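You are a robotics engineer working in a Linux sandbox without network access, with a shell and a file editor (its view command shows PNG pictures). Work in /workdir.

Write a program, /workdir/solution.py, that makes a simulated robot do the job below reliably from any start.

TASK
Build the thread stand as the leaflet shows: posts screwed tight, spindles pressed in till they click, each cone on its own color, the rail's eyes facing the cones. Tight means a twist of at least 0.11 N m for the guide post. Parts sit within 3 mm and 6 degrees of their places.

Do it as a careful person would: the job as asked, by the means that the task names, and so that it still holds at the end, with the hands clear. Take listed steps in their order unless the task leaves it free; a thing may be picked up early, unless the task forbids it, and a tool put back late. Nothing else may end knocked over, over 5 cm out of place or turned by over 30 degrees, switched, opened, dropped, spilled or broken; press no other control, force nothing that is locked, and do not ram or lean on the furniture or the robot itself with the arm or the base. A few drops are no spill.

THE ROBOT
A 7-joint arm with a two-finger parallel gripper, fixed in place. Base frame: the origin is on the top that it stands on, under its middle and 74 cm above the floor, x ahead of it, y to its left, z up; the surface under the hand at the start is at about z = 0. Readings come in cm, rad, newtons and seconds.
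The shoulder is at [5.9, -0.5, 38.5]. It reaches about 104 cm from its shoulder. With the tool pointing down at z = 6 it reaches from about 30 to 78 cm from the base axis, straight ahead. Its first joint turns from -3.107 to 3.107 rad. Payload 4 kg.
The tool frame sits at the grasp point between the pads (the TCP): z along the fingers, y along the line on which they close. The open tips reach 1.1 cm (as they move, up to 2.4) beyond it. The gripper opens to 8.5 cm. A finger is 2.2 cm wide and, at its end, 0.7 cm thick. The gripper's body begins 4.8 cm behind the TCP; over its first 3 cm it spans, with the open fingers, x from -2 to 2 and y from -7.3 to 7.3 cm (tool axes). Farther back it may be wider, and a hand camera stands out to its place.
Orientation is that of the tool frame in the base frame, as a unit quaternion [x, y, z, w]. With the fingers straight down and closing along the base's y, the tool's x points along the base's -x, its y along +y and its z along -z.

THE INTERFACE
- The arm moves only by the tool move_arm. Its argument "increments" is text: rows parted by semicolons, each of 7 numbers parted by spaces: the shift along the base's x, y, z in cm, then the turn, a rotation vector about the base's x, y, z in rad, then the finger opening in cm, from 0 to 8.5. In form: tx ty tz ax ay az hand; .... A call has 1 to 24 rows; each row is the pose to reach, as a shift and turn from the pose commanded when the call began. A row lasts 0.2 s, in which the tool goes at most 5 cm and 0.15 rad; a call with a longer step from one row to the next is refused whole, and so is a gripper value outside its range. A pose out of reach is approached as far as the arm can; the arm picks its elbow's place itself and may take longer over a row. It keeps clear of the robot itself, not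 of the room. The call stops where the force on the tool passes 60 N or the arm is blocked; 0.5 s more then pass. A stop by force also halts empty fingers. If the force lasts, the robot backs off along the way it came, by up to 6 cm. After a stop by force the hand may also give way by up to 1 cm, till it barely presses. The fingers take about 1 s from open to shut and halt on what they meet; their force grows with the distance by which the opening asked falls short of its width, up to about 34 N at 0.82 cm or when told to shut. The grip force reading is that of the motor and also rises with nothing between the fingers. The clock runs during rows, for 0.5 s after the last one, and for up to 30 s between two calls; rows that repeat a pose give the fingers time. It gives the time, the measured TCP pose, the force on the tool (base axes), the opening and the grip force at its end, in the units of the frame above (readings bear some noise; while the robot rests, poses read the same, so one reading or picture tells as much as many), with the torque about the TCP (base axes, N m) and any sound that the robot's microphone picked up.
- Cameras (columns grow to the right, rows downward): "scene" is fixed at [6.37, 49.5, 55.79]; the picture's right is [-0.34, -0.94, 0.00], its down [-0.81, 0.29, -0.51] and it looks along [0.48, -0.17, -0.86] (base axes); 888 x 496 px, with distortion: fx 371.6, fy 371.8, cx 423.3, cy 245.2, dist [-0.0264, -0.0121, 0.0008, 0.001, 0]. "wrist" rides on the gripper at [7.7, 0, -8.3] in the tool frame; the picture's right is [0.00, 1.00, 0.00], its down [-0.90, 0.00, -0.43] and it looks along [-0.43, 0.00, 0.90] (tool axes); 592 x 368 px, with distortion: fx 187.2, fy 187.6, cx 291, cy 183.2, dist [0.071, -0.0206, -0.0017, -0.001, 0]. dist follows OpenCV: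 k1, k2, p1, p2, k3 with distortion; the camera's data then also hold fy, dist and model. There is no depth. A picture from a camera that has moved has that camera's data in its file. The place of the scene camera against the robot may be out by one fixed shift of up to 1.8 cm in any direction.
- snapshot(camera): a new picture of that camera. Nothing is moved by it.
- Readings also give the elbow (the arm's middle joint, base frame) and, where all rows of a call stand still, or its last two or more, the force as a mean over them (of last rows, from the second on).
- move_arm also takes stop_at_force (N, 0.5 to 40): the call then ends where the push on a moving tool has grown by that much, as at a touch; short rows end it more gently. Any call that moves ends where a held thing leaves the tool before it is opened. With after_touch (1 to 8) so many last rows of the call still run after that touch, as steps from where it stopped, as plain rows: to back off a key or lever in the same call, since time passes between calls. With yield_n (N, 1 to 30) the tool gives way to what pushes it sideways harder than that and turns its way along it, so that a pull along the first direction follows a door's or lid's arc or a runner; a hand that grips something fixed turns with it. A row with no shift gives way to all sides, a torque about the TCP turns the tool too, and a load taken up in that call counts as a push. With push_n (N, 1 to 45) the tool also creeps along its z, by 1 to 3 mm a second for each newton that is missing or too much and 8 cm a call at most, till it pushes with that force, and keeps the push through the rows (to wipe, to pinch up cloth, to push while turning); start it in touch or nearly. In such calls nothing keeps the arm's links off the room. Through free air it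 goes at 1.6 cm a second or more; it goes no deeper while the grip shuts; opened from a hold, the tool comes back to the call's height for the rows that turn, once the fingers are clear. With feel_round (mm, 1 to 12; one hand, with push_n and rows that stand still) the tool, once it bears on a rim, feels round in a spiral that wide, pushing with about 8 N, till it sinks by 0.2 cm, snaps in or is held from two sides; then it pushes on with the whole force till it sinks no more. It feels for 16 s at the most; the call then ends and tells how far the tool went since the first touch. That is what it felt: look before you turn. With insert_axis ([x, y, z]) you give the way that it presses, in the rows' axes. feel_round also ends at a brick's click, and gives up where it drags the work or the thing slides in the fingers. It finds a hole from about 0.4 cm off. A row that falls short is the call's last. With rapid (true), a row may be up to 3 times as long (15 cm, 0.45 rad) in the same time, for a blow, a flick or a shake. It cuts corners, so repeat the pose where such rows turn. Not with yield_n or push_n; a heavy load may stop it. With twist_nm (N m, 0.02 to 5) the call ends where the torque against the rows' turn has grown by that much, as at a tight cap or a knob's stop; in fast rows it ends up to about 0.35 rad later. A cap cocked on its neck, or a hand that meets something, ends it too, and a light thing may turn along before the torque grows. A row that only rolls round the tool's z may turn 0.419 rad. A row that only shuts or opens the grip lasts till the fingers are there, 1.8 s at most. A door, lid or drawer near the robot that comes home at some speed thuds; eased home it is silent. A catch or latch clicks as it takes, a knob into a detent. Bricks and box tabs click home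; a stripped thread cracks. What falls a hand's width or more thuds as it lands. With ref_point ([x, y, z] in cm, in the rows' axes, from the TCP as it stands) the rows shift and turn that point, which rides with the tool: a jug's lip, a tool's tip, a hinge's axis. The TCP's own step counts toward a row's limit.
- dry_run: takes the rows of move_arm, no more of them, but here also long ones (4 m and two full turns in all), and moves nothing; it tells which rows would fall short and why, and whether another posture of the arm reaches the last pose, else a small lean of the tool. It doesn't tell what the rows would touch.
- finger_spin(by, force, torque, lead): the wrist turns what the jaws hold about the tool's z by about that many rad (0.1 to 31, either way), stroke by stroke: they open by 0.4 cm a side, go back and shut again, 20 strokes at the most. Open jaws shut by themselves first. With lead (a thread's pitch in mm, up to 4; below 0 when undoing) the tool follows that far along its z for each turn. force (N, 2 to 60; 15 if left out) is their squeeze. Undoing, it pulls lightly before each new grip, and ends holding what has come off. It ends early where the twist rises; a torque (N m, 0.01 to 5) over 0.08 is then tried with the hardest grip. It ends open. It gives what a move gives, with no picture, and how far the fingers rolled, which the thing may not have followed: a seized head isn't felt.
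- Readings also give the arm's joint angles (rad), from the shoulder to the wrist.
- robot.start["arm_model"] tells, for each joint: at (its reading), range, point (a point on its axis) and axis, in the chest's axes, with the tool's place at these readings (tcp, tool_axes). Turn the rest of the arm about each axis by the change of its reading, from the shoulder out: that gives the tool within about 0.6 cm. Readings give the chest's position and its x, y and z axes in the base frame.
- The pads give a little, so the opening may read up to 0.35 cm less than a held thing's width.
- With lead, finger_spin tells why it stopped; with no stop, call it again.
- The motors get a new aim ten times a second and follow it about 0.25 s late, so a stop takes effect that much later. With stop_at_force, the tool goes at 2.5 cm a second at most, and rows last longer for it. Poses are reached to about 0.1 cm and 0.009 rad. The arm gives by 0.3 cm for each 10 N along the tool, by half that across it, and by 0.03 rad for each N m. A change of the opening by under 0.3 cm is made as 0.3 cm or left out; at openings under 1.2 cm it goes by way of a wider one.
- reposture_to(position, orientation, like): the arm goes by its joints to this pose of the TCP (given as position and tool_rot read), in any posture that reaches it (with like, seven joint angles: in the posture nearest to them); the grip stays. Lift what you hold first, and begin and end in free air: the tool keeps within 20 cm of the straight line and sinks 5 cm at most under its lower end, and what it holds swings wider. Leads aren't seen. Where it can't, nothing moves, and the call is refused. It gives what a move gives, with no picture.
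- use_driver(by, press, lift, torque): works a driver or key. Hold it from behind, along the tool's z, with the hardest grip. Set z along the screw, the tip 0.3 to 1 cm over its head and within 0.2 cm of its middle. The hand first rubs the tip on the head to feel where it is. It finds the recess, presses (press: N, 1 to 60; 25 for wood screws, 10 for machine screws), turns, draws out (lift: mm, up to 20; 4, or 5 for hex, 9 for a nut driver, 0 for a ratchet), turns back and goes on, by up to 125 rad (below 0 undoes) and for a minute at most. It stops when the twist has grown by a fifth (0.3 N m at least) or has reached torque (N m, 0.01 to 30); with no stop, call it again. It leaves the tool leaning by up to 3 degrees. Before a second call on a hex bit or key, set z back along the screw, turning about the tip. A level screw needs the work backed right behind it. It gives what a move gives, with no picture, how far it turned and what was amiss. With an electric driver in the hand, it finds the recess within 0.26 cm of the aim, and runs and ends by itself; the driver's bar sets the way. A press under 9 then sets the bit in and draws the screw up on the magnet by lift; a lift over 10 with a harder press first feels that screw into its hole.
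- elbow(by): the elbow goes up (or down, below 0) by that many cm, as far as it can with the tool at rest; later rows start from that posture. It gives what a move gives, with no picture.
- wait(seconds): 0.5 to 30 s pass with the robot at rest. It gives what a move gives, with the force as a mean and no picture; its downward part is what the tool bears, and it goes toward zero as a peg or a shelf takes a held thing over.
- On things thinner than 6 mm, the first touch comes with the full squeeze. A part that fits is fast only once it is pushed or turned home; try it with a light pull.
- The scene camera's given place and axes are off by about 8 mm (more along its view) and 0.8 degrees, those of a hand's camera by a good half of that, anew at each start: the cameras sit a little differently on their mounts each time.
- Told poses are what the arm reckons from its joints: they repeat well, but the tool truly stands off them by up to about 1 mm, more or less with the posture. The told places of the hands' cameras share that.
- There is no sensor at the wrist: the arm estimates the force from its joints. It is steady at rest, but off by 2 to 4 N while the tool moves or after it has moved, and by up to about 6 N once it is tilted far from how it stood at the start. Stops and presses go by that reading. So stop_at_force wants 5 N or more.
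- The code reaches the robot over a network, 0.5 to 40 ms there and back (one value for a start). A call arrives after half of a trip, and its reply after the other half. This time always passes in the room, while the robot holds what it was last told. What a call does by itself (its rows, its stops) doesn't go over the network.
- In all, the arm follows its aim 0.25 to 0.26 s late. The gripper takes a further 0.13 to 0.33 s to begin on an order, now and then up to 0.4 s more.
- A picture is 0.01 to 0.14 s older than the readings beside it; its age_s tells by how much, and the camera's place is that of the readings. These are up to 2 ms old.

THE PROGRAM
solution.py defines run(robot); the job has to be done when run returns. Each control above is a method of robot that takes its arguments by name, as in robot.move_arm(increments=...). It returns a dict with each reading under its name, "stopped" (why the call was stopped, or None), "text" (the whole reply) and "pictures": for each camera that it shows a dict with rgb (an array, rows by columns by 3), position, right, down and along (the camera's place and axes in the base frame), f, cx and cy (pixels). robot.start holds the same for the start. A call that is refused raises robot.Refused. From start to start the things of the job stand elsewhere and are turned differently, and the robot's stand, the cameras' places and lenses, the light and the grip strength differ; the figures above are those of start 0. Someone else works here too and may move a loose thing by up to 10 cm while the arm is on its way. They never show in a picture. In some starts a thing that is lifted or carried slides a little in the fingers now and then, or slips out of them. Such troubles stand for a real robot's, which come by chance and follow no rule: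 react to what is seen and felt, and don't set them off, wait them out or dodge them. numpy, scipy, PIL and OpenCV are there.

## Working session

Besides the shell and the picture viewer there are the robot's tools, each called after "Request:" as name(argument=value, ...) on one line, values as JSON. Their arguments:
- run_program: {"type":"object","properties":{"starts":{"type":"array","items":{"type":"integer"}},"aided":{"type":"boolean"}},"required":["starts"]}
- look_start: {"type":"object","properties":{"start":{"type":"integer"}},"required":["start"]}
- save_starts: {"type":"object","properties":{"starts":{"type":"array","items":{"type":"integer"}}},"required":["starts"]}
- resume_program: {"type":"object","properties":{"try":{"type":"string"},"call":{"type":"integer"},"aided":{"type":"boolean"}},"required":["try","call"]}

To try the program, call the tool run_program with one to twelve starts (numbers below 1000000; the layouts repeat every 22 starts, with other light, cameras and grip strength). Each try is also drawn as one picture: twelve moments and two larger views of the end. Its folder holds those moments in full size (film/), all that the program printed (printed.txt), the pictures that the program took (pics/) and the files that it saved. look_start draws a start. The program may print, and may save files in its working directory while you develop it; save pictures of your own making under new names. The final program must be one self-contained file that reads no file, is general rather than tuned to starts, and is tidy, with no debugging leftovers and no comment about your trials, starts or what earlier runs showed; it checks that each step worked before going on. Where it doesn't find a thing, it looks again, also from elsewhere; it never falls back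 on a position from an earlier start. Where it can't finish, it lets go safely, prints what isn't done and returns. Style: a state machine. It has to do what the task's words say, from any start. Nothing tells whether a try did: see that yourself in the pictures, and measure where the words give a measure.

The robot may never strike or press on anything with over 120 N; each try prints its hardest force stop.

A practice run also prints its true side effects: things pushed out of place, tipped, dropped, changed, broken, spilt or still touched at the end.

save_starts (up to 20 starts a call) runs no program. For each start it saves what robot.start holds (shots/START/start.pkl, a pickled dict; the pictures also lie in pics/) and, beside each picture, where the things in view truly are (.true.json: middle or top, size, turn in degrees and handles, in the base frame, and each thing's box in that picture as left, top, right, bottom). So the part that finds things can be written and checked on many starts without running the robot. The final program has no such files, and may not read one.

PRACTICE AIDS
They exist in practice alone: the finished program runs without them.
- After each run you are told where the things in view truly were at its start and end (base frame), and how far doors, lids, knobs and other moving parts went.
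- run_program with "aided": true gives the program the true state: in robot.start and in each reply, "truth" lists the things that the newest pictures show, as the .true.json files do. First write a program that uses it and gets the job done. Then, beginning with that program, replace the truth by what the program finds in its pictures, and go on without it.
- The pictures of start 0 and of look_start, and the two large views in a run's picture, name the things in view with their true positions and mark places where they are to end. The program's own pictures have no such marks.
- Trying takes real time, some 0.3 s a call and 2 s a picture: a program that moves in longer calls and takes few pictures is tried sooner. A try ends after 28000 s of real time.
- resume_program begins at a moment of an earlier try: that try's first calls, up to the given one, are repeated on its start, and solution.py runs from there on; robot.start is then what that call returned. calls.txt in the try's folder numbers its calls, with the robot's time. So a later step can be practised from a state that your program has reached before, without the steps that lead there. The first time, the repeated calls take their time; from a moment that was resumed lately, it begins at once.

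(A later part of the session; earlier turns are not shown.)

```bash
cd /workdir; head -150 runs/015_start8/printed.txt | cut -c1-170
```

```text
== find_base #0 t=0  q=[-1.   1.6  0.7  1.2  2.4]
== survey #5 t=6  q=[-0.5  1.7  0.3  0.9 -0.2]
   search pink cone True at [ 8.49 71.71  6.01] err [ 0.09 -0.09  0.01] tilt 0.1/0
   search yellow cone True at [13.44 49.23  6.  ] err [ 0.04 -0.07 -0.  ] tilt 0.0/0
   search blue cone True at [27.93 79.61  6.11] err [0.03 0.21 0.11] tilt 0.0/0
   search rail True at [42.89 58.21  1.86] err [-0.01 -0.09 -0.14] tilt 89.9/0
   search guide post True at [54.   18.12  9.31] err [ 0.1  -0.08  0.01] tilt 0.3/0
   search guide post True at [60.31 24.55  9.3 ] err [ 0.11 -0.05 -0.  ] tilt 0.4/0
   search spindle True at [47.56 24.44  5.49] err [ 0.06 -0.06 -0.11] tilt 0.0/0
   search spindle True at [58.08 35.16  5.47] err [ 0.08 -0.04 -0.13] tilt 0.3/0
   search spindle True at [52.81 29.81  5.48] err [ 0.11 -0.09 -0.12] tilt 0.2/0
   search pincushion True at [32.11 70.68  3.43] err [ 0.11 -0.02  0.03] tilt 0.0/0
== calibrate_closely #26 t=26  q=[-0.6  1.9  0.5  0.5 -0.5]
   measure pink cone q=0.81 at [ 8.46 71.76  6.01] err [ 0.06 -0.04  0.01] tilt 0.0/0
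   measure yellow cone q=0.83 at [13.42 49.26  6.03] err [ 0.02 -0.04  0.03] tilt 0.1/0
   measure blue cone q=0.76 at [27.95 79.66  6.11] err [0.05 0.26 0.11] tilt 0.0/0
   measure rail q=0.94 at [42.88 58.23  1.89] err [-0.02 -0.07 -0.11] tilt 90.1/0
   measure guide post q=0.81 at [54.02 18.09  9.32] err [ 0.12 -0.11  0.02] tilt 0.2/0
   measure guide post q=0.82 at [60.34 24.57  9.31] err [ 0.14 -0.03  0.01] tilt 0.4/0
   measure spindle q=0.78 at [47.55 24.48  5.58] err [ 0.05 -0.02 -0.02] tilt 0.1/0
   measure spindle q=0.78 at [58.06 35.2   5.59] err [ 0.06 -0.   -0.01] tilt 0.3/0
   measure spindle q=0.73 at [52.81 29.84  5.6 ] err [ 0.11 -0.06  0.  ] tilt 0.2/0
   measure pincushion q=0.81 at [32.11 70.71  3.43] err [0.11 0.01 0.03] tilt 0.0/0
   base [ 0.03 -0.38  0.27 -0.52 -0.11 -0.35] [36.96 44.68  3.95] 135.55 [0.06 0.   0.05]
== choose #42 t=72  q=[-0.7  1.4  1.   1.3  0.7]
== make_plan #42 t=72 guide post q=[-0.7  1.4  1.   1.3  0.7]
   plan roll 39 tilt 0 hold [ 0.   0.  12.8] -> seated True [39.34 32.54  4.35] roll 31
== approach #42 t=72 guide post q=[-0.7  1.4  1.   1.3  0.7]
   measure guide post q=0.78 at [53.95 18.16  9.29] err [ 0.05 -0.04 -0.01] tilt 0.4/0
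== grip #46 t=80 guide post q=[-0.6  1.5  0.5  1.   0.3]
   #48 move_a {'stop_at_force': 10} [54.05, 18.17, 14.41] F [1.0, 0.6, -0.2] w 3.59   
== carry #53 t=88 guide post q=[-0.5  1.6  0.6  0.8  0.2]
== insert #56 t=93 guide post q=[-0.6  1.7  0.5  0.9  0.1]
   held q=0.75 slid [ 0.01  0.08 -0.06] [-0.03  0.25 -0.  ] at [39.46 32.48 14.98] err [ 0.06 -0.02  0.08] tilt 0.3/0
   base True [36.97 44.72  3.95] 135.53 [0.07 0.04 0.05]
== sink #58 t=94 guide post q=[-0.6  1.7  0.6  0.8  0. ]
   #59 move_a {'stop_at_force': 12} [39.26, 32.55, 17.12] F [-1.9, -4.3, 8.2] w 1.76   
   sunk True h=0.43 off [-0.05  0.07]
== fasten #59 t=96 guide post q=[-0.6  1.8  0.6  0.8  0. ]
== screw #59 t=96 guide post q=[-0.6  1.8  0.6  0.8  0. ]
   #60 move_a {'stop_at_force': 8} [39.26, 32.55, 17.12] F [-3.1, -5.7, 14.5] w 1.76   
   #61 move_a {} [39.26, 32.55, 17.12] F [-2.5, -5.0, 10.4] w 1.76   
   #62 finger {'by': 31, 'lead': 1.0, 'torque': 0.22} [39.31, 32.57, 16.9] F [-0.5, -2.2, 0.0] w 2.65   16.755
   #63 finger {'by': 31, 'lead': 1.0, 'torque': 0.22} [39.21, 32.54, 16.82] F [0.5, -0.5, -1.1] w 2.65 the twist at the wrist rose to the torque asked fo  8.5
== release #63 t=215 guide post q=[ 0.3  1.8 -0.3  0.7 -1.6]
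== choose #65 t=218 guide post q=[ 0.4  1.7 -0.3  0.9 -1.6]
== make_plan #65 t=218 guide post q=[ 0.4  1.7 -0.3  0.9 -1.6]
   plan roll -39 tilt 0 hold [ 0.   0.  12.8] -> seated True [24.79 46.87  4.35] roll -38
== approach #65 t=218 guide post q=[ 0.4  1.7 -0.3  0.9 -1.6]
   measure guide post q=0.77 at [60.15 24.66  9.3 ] err [-0.05  0.06 -0.  ] tilt 0.1/0
== grip #68 t=222 guide post q=[ 0.1  1.2 -0.1  1.2 -0.6]
   #70 move_a {'stop_at_force': 10} [60.11, 24.69, 14.39] F [1.0, -0.2, -0.2] w 3.82   
== carry #75 t=231 guide post q=[ 0.1  1.3 -0.1  1.  -0.6]
== insert #78 t=237 guide post q=[-0.1  1.6  0.1  0.9 -0.7]
   held q=0.65 slid [-0.49  0.03 -0.1 ] [-0.12 -2.25 -0.  ] at [24.64 46.78 15.02] err [-0.16 -0.12  0.12] tilt 2.4/0
   base True [36.93 44.68  3.95] 135.50 [0.02 0.01 0.05]
== sink #84 t=241 guide post q=[-0.1  1.6  0.1  0.8 -0.7]
   #85 move_a {'stop_at_force': 12} [24.83, 46.93, 17.92] F [1.4, -1.2, 0.5] w 1.76 stopped in row 7: the force on the tool changed by  
   #87 move_a {'push_n': 14, 'feel_round': 3, 'insert_axis': [0, 0, -1]} [24.67, 46.66, 17.84] F [0.6, 1.4, 8.0] w 1.76   
   sunk False h=1.19 off [-0.   -0.02]
   held q=0.76 slid [-0.13 -0.   -0.08] [ 0.13 -0.75  0.01] at [24.55 46.28 14.45] err [-0.15 -0.12  0.05] tilt 0.9/1
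   base True [36.94 44.66  3.95] 135.50 [ 0.04 -0.01  0.05]
== sink #93 t=265 guide post q=[-0.1  1.6  0.1  0.8 -0.7]
   #94 move_a {'stop_at_force': 12} [24.9, 46.99, 17.83] F [0.8, -0.5, 0.1] w 1.76 stopped in row 7: the force on the tool changed by  
   #96 move_a {'push_n': 14, 'feel_round': 3, 'insert_axis': [0, 0, -1]} [24.88, 46.84, 17.78] F [3.3, -0.1, 8.4] w 1.76   
   sunk False h=1.21 off [ 0.02 -0.11]
   held q=0.67 slid [ 0.04 -0.04 -0.56] [ 0.18 -3.13  0.01] at [25.06 46.73 14.9 ] err [0.26 0.13 0.6 ] tilt 4.1/0
   base True [36.94 44.67  3.95] 135.51 [ 0.03 -0.01  0.05]
   #102 move_a {} [24.14, 46.47, 17.79] F [1.2, -0.5, 8.5] w 1.76   
   #103 move_a {} [24.14, 46.48, 17.79] F [1.1, -0.8, 10.2] w 1.76   
== sink #103 t=290 guide post q=[-0.   1.7  0.1  0.7 -0.8]
   #104 move_a {'stop_at_force': 12} [24.31, 46.62, 17.77] F [0.7, -0.6, 0.2] w 1.76 stopped in row 6: the force on the tool changed by  
   #106 move_a {'push_n': 14, 'feel_round': 3, 'insert_axis': [0, 0, -1]} [24.12, 46.73, 17.69] F [1.8, -1.9, 8.3] w 1.76   
   sunk False h=1.71 off [ 0.04 -0.31]
   held q=0.69 slid [-0.56  0.01  0.14] [-0.11 -2.51 -0.02] at [24.48 46.97 14.25] err [0.18 0.07 0.55] tilt 2.1/1
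   base True [36.94 44.67  3.95] 135.49 [0.03 0.   0.05]
   #113 move_a {} [24.14, 46.6, 17.89] F [1.2, -1.6, 7.1] w 1.76   
== sink #113 t=314 guide post q=[ 0.   1.7  0.2  0.6 -0.9]
   #114 move_a {'stop_at_force': 12} [24.36, 46.79, 17.88] F [0.1, -0.4, 0.7] w 1.76 stopped in row 6: the force on the tool changed by  
   #116 move_a {'push_n': 14, 'feel_round': 3, 'insert_axis': [0, 0, -1]} [24.29, 46.65, 17.02] F [-0.6, -0.2, -0.2] w 1.76 stopped in row 2: it sank and bears again, or 
   sunk False h=0.86 off [-0.   -0.33]
   #117 move_a {} [24.31, 46.58, 19.04] F [1.9, -0.9, -13.8] w 1.76   
insert: the guide post does not go into its seat
== recover #117 t=330 guide post q=[ 0.   1.7  0.1  0.7 -0.8]
   #118 move_a {'stop_at_force': 8} [23.99, 46.83, 18.59] F [0.0, 1.2, -12.6] w 1.76 stopped in row 5: the force on the tool changed by  
== inspect #120 t=335 guide post q=[ 0.   1.7  0.1  0.8 -0.9]
   base True [35.55 44.75  3.95] 137.14 [ 0.03 -0.04  0.05]
   measure guide post q=0.85 at [23.26 46.54 11.93] err [ 0.06 -0.06 -0.37] tilt 0.0/0
== make_plan #129 t=341 guide post q=[ 0.   1.7  0.7  1.1 -2.2]
   plan roll -55 tilt 0 hold [ 0.   0.  12.8] None
== approach #129 t=341 guide post q=[ 0.   1.7  0.7  1.1 -2.2]
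   measure guide post q=0.79 at [22.92 46.45 11.91] err [-0.28 -0.15 -0.39] tilt 0.4/0
== grip #133 t=346 guide post q=[-0.3  1.5  0.2  1.  -1.1]
   #135 move_a {'stop_at_force': 10} [22.94, 46.46, 16.98] F [0.9, 0.7, 0.4] w 3.63   
== fasten #140 t=355 guide post q=[-0.3  1.7  0.3  0.8 -1.2]
== screw #140 t=355 guide post q=[-0.3  1.7  0.3  0.8 -1.2]
   #141 move_a {'stop_at_force': 8} [22.82, 46.48, 16.66] F [-1.0, -1.3, 5.5] w 1.79   
   #143 finger {'by': 31, 'lead': 1.0, 'torque': 0.22} [23.26, 46.59, 16.54] F [-0.1, -0.5, 0.3] w 2.65   15.184
   #144 finger {'by': 31, 'lead': 1.0, 'torque': 0.22} [23.26, 46.55, 16.34] F [-0.2, -0.3, -1.2] w 2.65 the twist at the wrist rose to the torque asked fo  9.652
== release #144 t=481 guide post q=[ 0.   1.6 -0.   0.8 -1. ]
== choose #146 t=484 guide post q=[ 0.   1.6 -0.   0.9 -1. ]
== make_plan #146 t=484 spindle q=[ 0.   1.6 -0.   0.9 -1. ]
   plan roll -18 tilt 0 hold [0.   0.   5.95] -> seated True [41.56 39.17  2.75] roll -18
== approach #146 t=484 spindle q=[ 0.   1.6 -0.   0.9 -1. ]
   measure spindle q=0.81 at [52.77 29.84  5.55] err [ 0.07 -0.06 -0.05] tilt 0.0/0
== grip #150 t=489 spindle q=[ 0.   1.4 -0.   0.9 -0.3]
   #152 move_a {'stop_at_force': 10} [52.79, 29.87, 7.74] F [0.2, 0.2, 0.0] w 2.85   
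== carry #157 t=497 spindle q=[ 0.   1.5 -0.   0.7 -0.3]
== insert #160 t=500 spindle q=[-0.   1.6  0.   0.7 -0.3]
   held q=0.73 slid [0.01 0.03 0.02] [ 0.04 -0.6   0.  ] at [41.65 39.16  9.93] err [ 0.05 -0.04  0.03] tilt 0.3/0
   base True [35.52 44.76  3.95] 137.08 [ 0.   -0.02  0.05]
== sink #162 t=502 spindle q=[-0.   1.6  0.   0.7 -0.3]
   #163 move_a {'stop_at_force': 12} [41.49, 39.16, 9.73] F [-0.5, -0.9, -0.1] w 1.01 stopped in row 7: the force on the tool changed by  
   #165 move_a {'push_n': 14, 'feel_round': 3, 'insert_axis': [0, 0, -1]} [41.23, 38.84, 8.73] F [0.1, 0.4, 1.5] w 1.01 stopped in row 2: it sank and bears again, or is h
   sunk True h=-1.17 off [-0.02  0.13]
== fasten #165 t=514 spindle q=[-0.   1.6  0.   0.6 -0.3]
== press #165 t=514 spindle q=[-0.   1.6  0.   0.6 -0.3]
   #167 move_a {} [41.25, 38.86, 8.7] F [-1.5, -1.5, 9.4] w 1.01   
   #168 move_a {} [41.29, 38.88, 8.72] F [-2.6, -2.9, 15.1] w 1.01   
   #169 move_a {} [41.3, 38.88, 8.71] F [-2.4, -3.0, 18.0] w 1.01   
   #170 move_a {} [41.36, 38.92, 8.68] F [-3.1, -4.0, 21.2] w 1.01   
   #171 move_a {} [41.32, 38.97, 8.59] F [-2.6, -4.7, 25.5] w 1.01  snap 
   #172 move_a {} [41.32, 38.96, 8.59] F [1.0, -1.3, 11.8] w 1.01   
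== release #172 t=520 spindle q=[-0.   1.6  0.1  0.6 -0.4]
== choose #174 t=524 spindle q=[-0.   1.6  0.   0.7 -0.3]
== make_plan #174 t=524 spindle q=[-0.   1.6  0.   0.7 -0.3]
   plan roll -15 tilt 0 hold [0.   0.   5.95] -> seated True [35.52 44.76  2.75] roll -12
== approach #174 t=524 spindle q=[-0.   1.6  0.   0.7 -0.3]
   measure spindle q=0.84 at [47.52 24.51  5.55] err [ 0.02  0.01 -0.05] tilt 0.1/0
== grip #178 t=527 spindle q=[ 0.   1.7 -0.   0.7 -0.3]
   #180 move_a {'stop_at_force': 10} [47.56, 24.48, 7.66] F [0.3, 0.5, -0.6] w 2.85   
== carry #185 t=535 spindle q=[ 0.   1.7 -0.   0.5 -0.3]
== insert #188 t=540 spindle q=[-0.1  1.5  0.1  0.7 -0.3]
   held q=0.77 slid [-0.08  0.06 -0.04] [-0.11 -1.17 -0.  ] at [35.58 44.8   9.89] err [ 0.08 -0.    0.09] tilt 0.9/1
   base True [35.5  44.68  3.95] 136.88 [0.08 0.01 0.05]
== sink #193 t=544 spindle q=[-0.1  1.5  0.1  0.7 -0.3]
   #194 move_a {'stop_at_force': 12} [35.48, 44.74, 9.75] F [-1.7, 1.8, -0.4] w 1.01 stopped in row 8: the force on the tool changed by  
   #196 move_a {'push_n': 14, 'feel_round': 3, 'insert_axis': [0, 0, -1]} [35.54, 44.76, 8.73] F [0.4, -0.5, -0.6] w 1.01 stopped in row 2: it sank and bears again, or is
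   sunk True h=-1.12 off [-0.03  0.04]
== fasten #196 t=550 spindle q=[-0.1  1.5  0.1  0.7 -0.3]
== press #196 t=550 spindle q=[-0.1  1.5  0.1  0.7 -0.3]
   #198 move_a {} [35.55, 44.79, 8.72] F [-1.5, -3.2, 8.7] w 1.01   
   #199 move_a {} [35.55, 44.8, 8.71] F [-2.1, -4.5, 12.4] w 1.01   
   #200 move_a {} [35.55, 44.81, 8.71] F [-3.1, -6.1, 18.0] w 1.01   
   #201 move_a {} [35.51, 44.78, 8.62] F [-4.1, -6.4, 20.6] w 1.01  snap 
   #202 move_a {} [35.51, 44.78, 8.62] F [-1.4, -2.3, 9.7] w 1.01   
== release #202 t=555 spindle q=[-0.1  1.5  0.1  0.7 -0.3]
== choose #204 t=559 spindle q=[-0.1  1.5  0.1  0.8 -0.3]
== make_plan #204 t=559 spindle q=[-0.1  1.5  0.1  0.8 -0.3]
   plan roll -19 tilt 0 hold [0.   0.   5.95] -> seated True [29.52 50.28  2.75] roll -20
```

```bash
cd /workdir; ls; wc -l src/*.py dev/*.py; cat build.sh; cat dev/patch.py
```

```text
__pycache__
build.sh
dev
mont.py
pics
runs
shots
show.sh
solution.py
src
start0
up.py
v
   99 src/10_geometry.py
  226 src/20_shapes.py
  298 src/30_vision.py
  228 src/40_scene.py
  206 src/50_arm.py
  190 src/60_plan.py
  355 src/70_job.py
   29 dev/ba0.py
    2 dev/d0.py
   17 dev/g1.py
   35 dev/lib.py
   44 dev/m0.py
   67 dev/patch.py
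   42 dev/x0.py
 1838 total
#!/bin/bash
cd /workdir; cat src/*.py > solution.py
if [ "$1" != final ]; then cat dev/patch.py >> solution.py; fi
python3 -m py_compile solution.py && wc -l solution.py


# ================= DEV ONLY =================
import pickle as _pk, time as _tm
np.set_printoptions(suppress=True, precision=2, linewidth=200)
_NM = {'post': 'guide post', 'spindle': 'cone spindle', 'cone': 'quilting cone', 'pincushion': 'round pincushion', 'rail': 'thread guide rail'}
class _Rec:
    def __init__(s, r):
        s.r = r; s.Refused = r.Refused; s.start = r.start; s.log = [('start', {}, s.slim(r.start))]; s.truth = []; s.n = 0; s.job = None
    def slim(s, d):
        d = dict(d)
        if d.get('pictures'): d['pictures'] = {k: {**v, 'rgb': cv2.imencode('.png', v['rgb'])[1]} for k, v in d['pictures'].items()}
        return d
    def __getattr__(s, name):
        def call(**kw):
            s.n += 1
            try: r = getattr(s.r, name)(**kw)
            except s.Refused as e:
                s.log.append((name, kw, str(e))); print('   REFUSED', name, str(e)[:200]); raise
            s.log.append((name, kw, s.slim(r)))
            if name == 'snapshot': s.truth = r.get('truth') or []
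            elif name == 'dry_run':
                if 'fall short' in r['text']: print(f'   #{s.n} dry', r['text'][:160])
            elif r['stopped'] or r.get('heard') or len(kw) > 1 or abs(r['contact_force'][2]) > 7:
                o = {k: v for k, v in kw.items() if k != 'increments'}; h = s.job.arm.held
                print(f'   #{s.n}', name[:6], o, r['position'], 'F', r['contact_force'], 'w', r['grip_width'], (r['stopped'] or '')[:50], r.get('heard') or '', r.get('fingers rolled') or '')
            return r
        return call
def _err(rec, p):
    if p.pose is None: return 'none'
    c = p.middle + (p.pose.R[:, 0] * 1.05 if p.shape is RAIL else 0)
    T = [t for t in rec.truth if t['name'] == _NM[p.name.split()[-1]]]
    tilt = np.arccos(np.clip(p.pose.axis[2], -1, 1)) / DEG
    if not T: return f'at {c} tilt {tilt:.1f}'
    t = min(T, key=lambda t: np.linalg.norm(c - t['centre']))
    return f"at {c} err {c - t['centre']} tilt {tilt:.1f}/{t.get('tilt')}"
def _wrap(cls, name, after):
    f = getattr(cls, name)
    def g(*a, **k):
        r = f(*a, **k); after(r, *a, **k); return r
    g.__name__ = name; setattr(cls, name, g)
def run(robot):
    rec = _Rec(robot); job = Job(rec); rec.job = job; depth = [0]
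    for n in [n for n in vars(Job) if not n.startswith('_') and n not in ('run', 'height', 'stands_in', 'find_parts', 'withdraw', 'measure_in_hand')]:
        def mk(f, n):
            def g(s, *a):
                print(f'== {n} #{rec.n} t={s.arm.reply["time_s"]:.0f} {s.part.name if s.part else ""} q={np.round(s.arm.reply["joint angles"], 1)[2:]}'); return f(s, *a)
            g.__name__ = n; return g
        setattr(Job, n, mk(getattr(Job, n), n))
    f0 = Scene.search
    def srch(s, p, *a, **k):
        depth[0] += 1; r = f0(s, p, *a, **k); depth[0] -= 1; print('   search', p.name, r, _err(rec, p)); return r
    Scene.search = srch
    _wrap(Scene, 'measure', lambda r, s, p, v, rough=False: depth[0] or print(f'   measure {p.name} q={r:.2f}', _err(rec, p)))
    _wrap(Scene, 'measure_held', lambda r, s, p, t, v: print(f'   held q={r:.2f} slid', t.local(p.pose.p) - job.arm.grip.p, rotvec((t.inverse() @ p.pose).R @ job.arm.grip.R.T) / DEG, _err(rec, p)))
    def tb(r, s, v):
        T = [t for t in rec.truth if 'base' in t['name']]
        print('   base', r, s.base.p, f'{s.base.yaw / DEG:.2f}', T and s.base([*BOARD_MIDDLE, -.7]) - T[0]['centre'])
    _wrap(Scene, 'track_base', tb)
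    _wrap(Scene, 'is_missing', lambda r, s, p, v: r and print('   missing', p.name, _err(rec, p)))
    _wrap(Job, 'calibrate_closely', lambda r, s: tb(np.round(s.scene.mount * [1, 1, 1, 100, 100, 100], 2), s.scene, 0))
    _wrap(Job, 'make_plan', lambda r, s: print(f'   plan roll {s.arm.roll(s.plan.pick) / DEG:.0f} tilt {tilt_of(s.plan.pick) / DEG:.0f} hold {s.plan.grip.inverse().p}', s.plan.goal and f'-> seated {s.plan.seated} {s.plan.goal.p} roll {s.arm.roll(s.plan.goal @ s.plan.grip.inverse()) / DEG:.0f}'))
    _wrap(Job, 'sink', lambda r, s: print(f'   sunk {r} h={s.height():.2f} off', s.scene.base.local(s.part.pose.p)[:2] - s.seat.place))
    t0 = _tm.time()
    try: job.run()
    finally:
        _pk.dump(rec.log, open('log.pkl', 'wb')); print(f'real {_tm.time() - t0:.0f}s cpu {_tm.process_time():.0f}s calls {rec.n}')
```

```bash
cd /workdir; cat src/00* src/10_geometry.py src/20_shapes.py
```

```text
"""Builds the thread stand: posts, spindles, cones, pincushion, rail.

Lengths are in cm, angles in rad, forces in N, all in the robot's base frame.
"""
import cv2
import numpy as np
from scipy.ndimage import gaussian_filter1d, minimum_filter1d
from scipy.optimize import least_squares
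from scipy.spatial.transform import Rotation

# ---------------------------------------------------------------- geometry

UP = np.array([0.0, 0.0, 1.0])
DEG = np.pi / 180


def unit(v):
    return v / (np.linalg.norm(v, axis=-1, keepdims=True) + 1e-12)


def wrap(angle):
    return (angle + np.pi) % (2 * np.pi) - np.pi


def rot(vector):
    return cv2.Rodrigues(np.asarray(vector, float))[0]


def rotvec(matrix):
    return Rotation.from_matrix(matrix).as_rotvec()


def heading(angle):
    return np.array([np.cos(angle), np.sin(angle), 0.0])


def bearing(vector):
    return np.arctan2(vector[1], vector[0])


def angle_between(a, b):
    return np.arccos(np.clip(unit(a) @ unit(b), -1, 1))


def swing(a, b):
    """The shortest rotation that takes direction a to direction b."""
    return rot(unit(np.cross(a, b) + [1e-9, 0, 0]) * angle_between(a, b))


def at_height(point, z):
    return np.array([point[0], point[1], z])


def circle(x, y, z, radius, count):
    """Points on a level circle, and its tangents there."""
    t = np.linspace(0, 2 * np.pi, count, endpoint=False)
    return (np.c_[x + radius * np.cos(t), y + radius * np.sin(t), z + 0 * t],
            np.c_[-np.sin(t), np.cos(t), 0 * t])


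def grid(*axes):
    return np.stack(np.meshgrid(*axes, indexing="ij"), -1).reshape(-1, len(axes))


class Pose:
    def __init__(self, p, R=np.eye(3)):
        self.p, self.R = np.array(p, float), np.array(R, float)

    def __call__(self, points):
        return np.asarray(points, float) @ self.R.T + self.p

    def __matmul__(self, other):
        return Pose(self(other.p), self.R @ other.R)

    def local(self, points):
        return (np.asarray(points, float) - self.p) @ self.R

    def inverse(self):
        return Pose(-self.p @ self.R, self.R.T)

    def shifted(self, shift):
        return Pose(self.p + shift, self.R)

    def nudged(self, step):
        """Shifted by step[:3] and turned by step[3:], both in its own axes."""
        return Pose(self(step[:3]), self.R @ rot(step[3:6]))

    @property
    def axis(self):
        return self.R[:, 2]

    @property
    def yaw(self):
        return bearing(self.R[:, 0])


def level(point, yaw=0.0):
    return Pose(point, rot(yaw * UP))


# ---------------------------------------------------------------- the things

MAT_TOP, HOLDER_TOP, BASE_TOP = 1.3, 2.7, 3.9
MAT_HALF = np.array([44.0, 19.0])  # its y points to the robot's side
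LEAFLET_TOP, LEAFLET_LEAN = 27.0, 66 * DEG
# The base's frame: origin in the yellow ring, x toward the brass ring, y toward the studs.
BOARD_MIDDLE, BOARD_HALF = np.array([3.3, 2.5]), np.array([16.5, 6.5])
RINGS = {"pink": (-8.2, 0.0), "yellow": (0.0, 0.0), "blue": (8.2, 0.0)}
RING_RADII = (2.1, 3.5)
STUDS = ((-10.2, 7.0), (10.2, 7.0))
STUD_HEIGHT = 1.2
BRASS_RING, BRASS_RADIUS, BRASS_HEIGHT = (16.2, 0.5), 2.75, 0.9


class Block:
    """A convex solid, given by its faces' normals and offsets in a frame."""

    def __init__(self, pose, normals, offsets):
        self.pose, self.normals, self.offsets = pose, np.array(normals, float), np.array(offsets, float)

    @classmethod
    def between(cls, pose, low, high):
        return cls(pose, np.vstack([np.eye(3), -np.eye(3)]), np.r_[high, -np.array(low)])

    def distance(self, points):
        return (self.pose.local(points) @ self.normals.T - self.offsets).max(-1)


class Bank:
    """Everything beyond the clear table on the robot's side of the mat: it rises as the leaflet leans."""

    def __init__(self, mat, stations, clear):
        self.mat, self.stations, self.clear = mat, stations, clear

    def distance(self, points):
        q = self.mat.local(points)
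        front = MAT_HALF[1] + np.interp(q[..., 0], self.stations, self.clear)
        return np.maximum((front - q[..., 1]) * np.sin(LEAFLET_LEAN) + points[..., 2] * np.cos(LEAFLET_LEAN),
                          points[..., 2] - LEAFLET_TOP)


class Lathe:
    """A round part along its z.

    The profile lists (height, radius, material above); body is the span of heights in the part's own colours;
    marks are circles that show on it: (height, radius, way out as radial and axial, material within).
    """

    def __init__(self, profile, body, marks=()):
        self.h, self.r = np.array([row[:2] for row in profile], float).T
        self.h += 1e-4 * np.arange(len(profile))
        self.materials = [row[2] for row in profile]
        self.length = self.h[-1]
        self.body, self.marks = body, marks
        self.colours = sorted(set(self.materials) - {"any"})
        h, r, rows = np.r_[0, self.h, self.length], np.r_[0, self.r, 0], []
        for i, material in enumerate([self.materials[0], *self.materials]):
            rise, flare = h[i + 1] - h[i], r[i + 1] - r[i]
            width = np.hypot(rise, flare)
            turns = np.array([-50, 0, 50] if rise > 2 * abs(flare) else [-135, -45, 45, 135]) * DEG
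            steps = min(int(np.ceil(width / 0.9)), 10)
            for t, turn in grid((np.arange(steps) + 0.5) / steps, turns):
                radius = r[i] + t * flare
                rows.append(((h[i] + t * rise, radius, turn, rise / width, -flare / width,
                              radius * width / steps * (turns[1] - turns[0])), material))
        self.patches, self.patch_materials = map(np.array, zip(*rows))

    def radius(self, h):
        return np.interp(h, self.h, self.r)

    def distance(self, points):
        rho, h = np.hypot(points[..., 0], points[..., 1])[..., None], points[..., 2:]
        nearest = np.clip(h, self.h[:-1], self.h[1:])
        return np.hypot(np.maximum(rho - self.radius(nearest), 0), h - nearest).min(-1)

    def pieces(self):
        """Point sets whose hulls make up the part."""
        rims = [circle(0, 0, h, r, 14)[0] for h, r in zip(self.h, self.r)]
        return [np.vstack(pair) for pair in zip(rims, rims[1:])]

    def balls(self):
        """Rows of x, y, z, radius that fill the part."""
        if self.r.max() < 1:
            h = np.linspace(self.r[0], self.length - self.r[-1], 12)
            return np.c_[0 * h, 0 * h, h, self.radius(h)]
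        rims = [circle(0, 0, h, self.radius(h) - 0.5, 10)[0] for h in np.linspace(0.5, self.length - 0.6, 4)]
        return np.c_[np.vstack(rims), np.full(40, 0.5)]

    def hides(self, points, directions):
        steps = np.geomspace(0.12, self.length, 22)[:, None, None]
        q = points + steps * directions
        within = (q[..., 2] > 0) & (q[..., 2] < self.length)
        return (within & (np.hypot(q[..., 0], q[..., 1]) < self.radius(q[..., 2]) - 0.015)).any(0)

    def edges(self, eye):
        """Edge points seen from the eye: (points, tangents, ways out, material within)."""
        rows = []
        rho, phi = np.hypot(*eye[:2]), bearing(eye)
        for i, material in enumerate(self.materials[:-1]):
            rise, flare = self.h[i + 1] - self.h[i], self.r[i + 1] - self.r[i]
            cosine = (self.r[i] + flare / rise * (eye[2] - self.h[i])) / (rho + 1e-9)
            if rise > 0.5 and abs(cosine) < 1:
                for side in (-1, 1):
                    out = heading(phi + side * np.arccos(cosine))
                    for t in np.linspace(0.1, 0.9, int(3 + 1.5 * rise)):
                        rows.append((out * (self.r[i] + t * flare) + UP * (self.h[i] + t * rise),
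                                     out * flare + UP * rise, out, material))
        for i, (h, r) in enumerate(zip(self.h, self.r)):
            lean = UP * np.sign(h - self.length / 2) * 0.7
            material = self.materials[min(i, len(self.h) - 2)]
            rows += [(p, t, np.cross(t, UP) + lean, material) for p, t in zip(*circle(0, 0, h, r, 28))]
        outline = len(rows)
        for h, r, radial, axial, material in self.marks:
            rows += [(p, t, radial * np.cross(t, UP) + axial * UP, material) for p, t in zip(*circle(0, 0, h, r, 20))]
        points, tangents, outs, materials = map(np.array, zip(*rows))
        to_eye = unit(eye - points)
        keep = ~self.hides(points, to_eye)
        keep[:outline] &= ~self.hides(points, -to_eye)[:outline]
        return points[keep], tangents[keep], outs[keep], materials[keep]


class Bar(Lathe):
    """The rail: z along it, x toward its eyes, y along its two holes. Its colour is judged on the rod within it."""

    half, holes, eyes = np.array([1.2, 0.65]), (1.4, 21.8), (3.4, 11.6, 19.8)

    def __init__(self):
        super().__init__([(0, 0.6, "teal"), (23.2, 0.6, "teal")], body=(0, 23.2))
        self.block = Block.between(Pose([0, 0, 0]), [*-self.half, 0], [*self.half, self.length])

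    def radius(self, h):
        return np.full_like(h, self.half[0], float)

    def distance(self, points):
        eyes = [np.linalg.norm(points - [2.2, 0, h], axis=-1) - 1.0 for h in self.eyes]
        return np.min([self.block.distance(points), *eyes], 0)

    def pieces(self):
        return [grid(self.half[0] * np.array([-1, 1]), self.half[1] * np.array([-1, 1]), [h, h + self.length / 4])
                for h in np.arange(4) * self.length / 4]

    def balls(self):
        centres = np.vstack([grid([-0.55, 0.55], [0], np.linspace(0.65, self.length - 0.65, 16)),
                             grid([2.5], [0], self.eyes)])
        return np.c_[centres, np.full(len(centres), 0.65)]

    def edges(self, eye):
        axes, half = np.eye(3), np.r_[self.half, self.length / 2]
        middle, rows = UP * half[2], []
        for a, b, along in ((0, 1, 2), (0, 2, 1), (1, 2, 0)):
            for sa, sb in grid([-1, 1], [-1, 1]):
                corner = middle + sa * half[a] * axes[a] + sb * half[b] * axes[b]
                if (sa * (eye - corner)[a] > 0) != (sb * (eye - corner)[b] > 0):
                    rows += [(corner + t * half[along] * axes[along], axes[along], sa * axes[a] + sb * axes[b], "teal")
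                             for t in np.linspace(-0.85, 0.85, 30 if along == 2 else 6)]
        face = np.sign(eye[1]) * half[1]
        for h in self.holes:
            for p, t in zip(*circle(0, 0, 0, 0.45, 12)):
                rows.append(([p[0], face, h + p[1]], [t[0], 0, t[1]], [-p[0], 0, -p[1]], "any"))
        return tuple(map(np.array, zip(*rows)))


class Board:
    """The base's markings, as edges to measure it by."""

    def edges(self, eye):
        rows = []
        for colour, (x, y) in RINGS.items():
            for radius, side in zip(RING_RADII, (-1, 1)):
                rows += [(p, t, side * np.cross(t, UP), colour) for p, t in zip(*circle(x, y, 0, radius, 36))]
        for a in (0, 1):
            for side in (-1, 1):
                out, along = side * np.eye(3)[a], np.eye(3)[1 - a]
                edge = np.r_[BOARD_MIDDLE, 0] + out * BOARD_HALF[a]
                if (eye - edge) @ out < -0.5:
                    rows += [(edge + t * BOARD_HALF[1 - a] * along, along, out, "wood")
                             for t in np.linspace(-0.9, 0.9, int(2 * BOARD_HALF[1 - a]))]
        return tuple(map(np.array, zip(*rows)))


def cone_shape(colour):
    return Lathe([(0, 2.64, "any"), (0.2, 2.64, "any"), (0.2, 2.58, colour), (8.0, 2.04, colour), (8.4, 1.4, colour),
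                  (8.4, 1.0, "any"), (9.4, 1.0, "any")], body=(0.2, 8.0),
                 marks=[(9.4, 0.6, -1, 0, "any"), (0, 1.05, -1, 0, "any"), (0.3, 2.58, 0.3, -1, colour)])


POST = Lathe([(0, 0.9, "brown"), (14.5, 0.9, "brown"), (14.5, 0.35, "any"), (15.8, 0.35, "any"), (16, 0.2, "any")],
             body=(0, 14.5))
SPINDLE = Lathe([(0, 0.4, "black"), (1.3, 0.4, "black"), (1.3, 0.8, "black"), (3.2, 0.8, "black"), (3.4, 0.5, "black"),
                 (8.05, 0.5, "black"), (8.3, 0.3, "black")], body=(0, 8.3))
CUSHION = Lathe([(0, 2.19, "brown"), (2.0, 2.19, "red"), (3.0, 2.05, "red"), (3.7, 1.4, "red"), (4.1, 0.3, "red")],
                body=(0, 3.2))
RAIL, BOARD = Bar(), Board()


def fingertip(opening):
    """How far the fingertips reach beyond the TCP."""
    return 2.4 - 0.093 * max(opening / 2 - 0.5, 0) ** 2


def hand_pieces(opening):
    """Point sets, in the tool's frame, whose hulls cover the hand in the wrist camera's picture."""
    y, z = opening / 2, fingertip(opening)
    pieces = [grid([-2, 2.1], [-2, 2], [-7, -4.9])]
    for side in ([1, 1, 1], [1, -1, 1]):
        pad = grid([-1.1, 1.1], [y, y + 0.75], [z - 3.8, z])
        back = np.vstack([grid([-0.8, 0.8], [y + 0.7], [z - 0.5]), grid([-0.8, 0.8], [y + 0.5, y + 1.5], [z - 3.8])])
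        joint = np.vstack([grid([-2, 2], [y, y + 1.3], [z - 3.9]), grid([-2, 2], [y - 0.2, y + 3.2], [z - 5.2])])
        pieces += [side * pad, side * back, side * np.vstack([joint, grid([-2, 2], [1.0, 6.5], [-8.0])])]
    return pieces


def hand_balls(opening):
    """Rows of x, y, z, radius that fill the hand and the wrist, in the tool's frame."""
    y, z = opening / 2, fingertip(opening)
    half = [(x, y + 0.38, z - back, 0.42) for x in (-0.7, 0, 0.7) for back in (0.4, 1.2, 2.2)]
    half += [(x, y + 0.8, z - 3.2, 0.8) for x in (-0.5, 0.5)]
    half += [(x, y + out, z - 5.0, 1.1) for x in (-1, 1) for out in (0.8, 2.2)]
    half += [(x, (y + 2.2 + 5.6) / 2 + 0.3, (z - 5.0 - 7.5) / 2, 1.3) for x in (-0.8, 0.8)]
    half += [(x, 5.4 + 0.15 * y, -7.8, 1.4) for x in (-0.7, 0.7)]
    body = [(0, 0, -10.5, 4.3), (0, 0, -14, 4.5), (0, 0, -18, 5), (0, 0, -22, 5), (0, 0, -26.5, 5.2), (0, 0, -31, 6),
            (5, 0, -10.5, 2.3), (8.2, -1.2, -9.8, 2.1), (8.2, 1.2, -9.8, 2.1),
            (5.5, -2.5, -18, 3), (5.5, 2.5, -18, 3)]
    return np.vstack([half, np.array(half) * [1, -1, 1, 1], body])
cat: 'src/00*': No such file or directory
```

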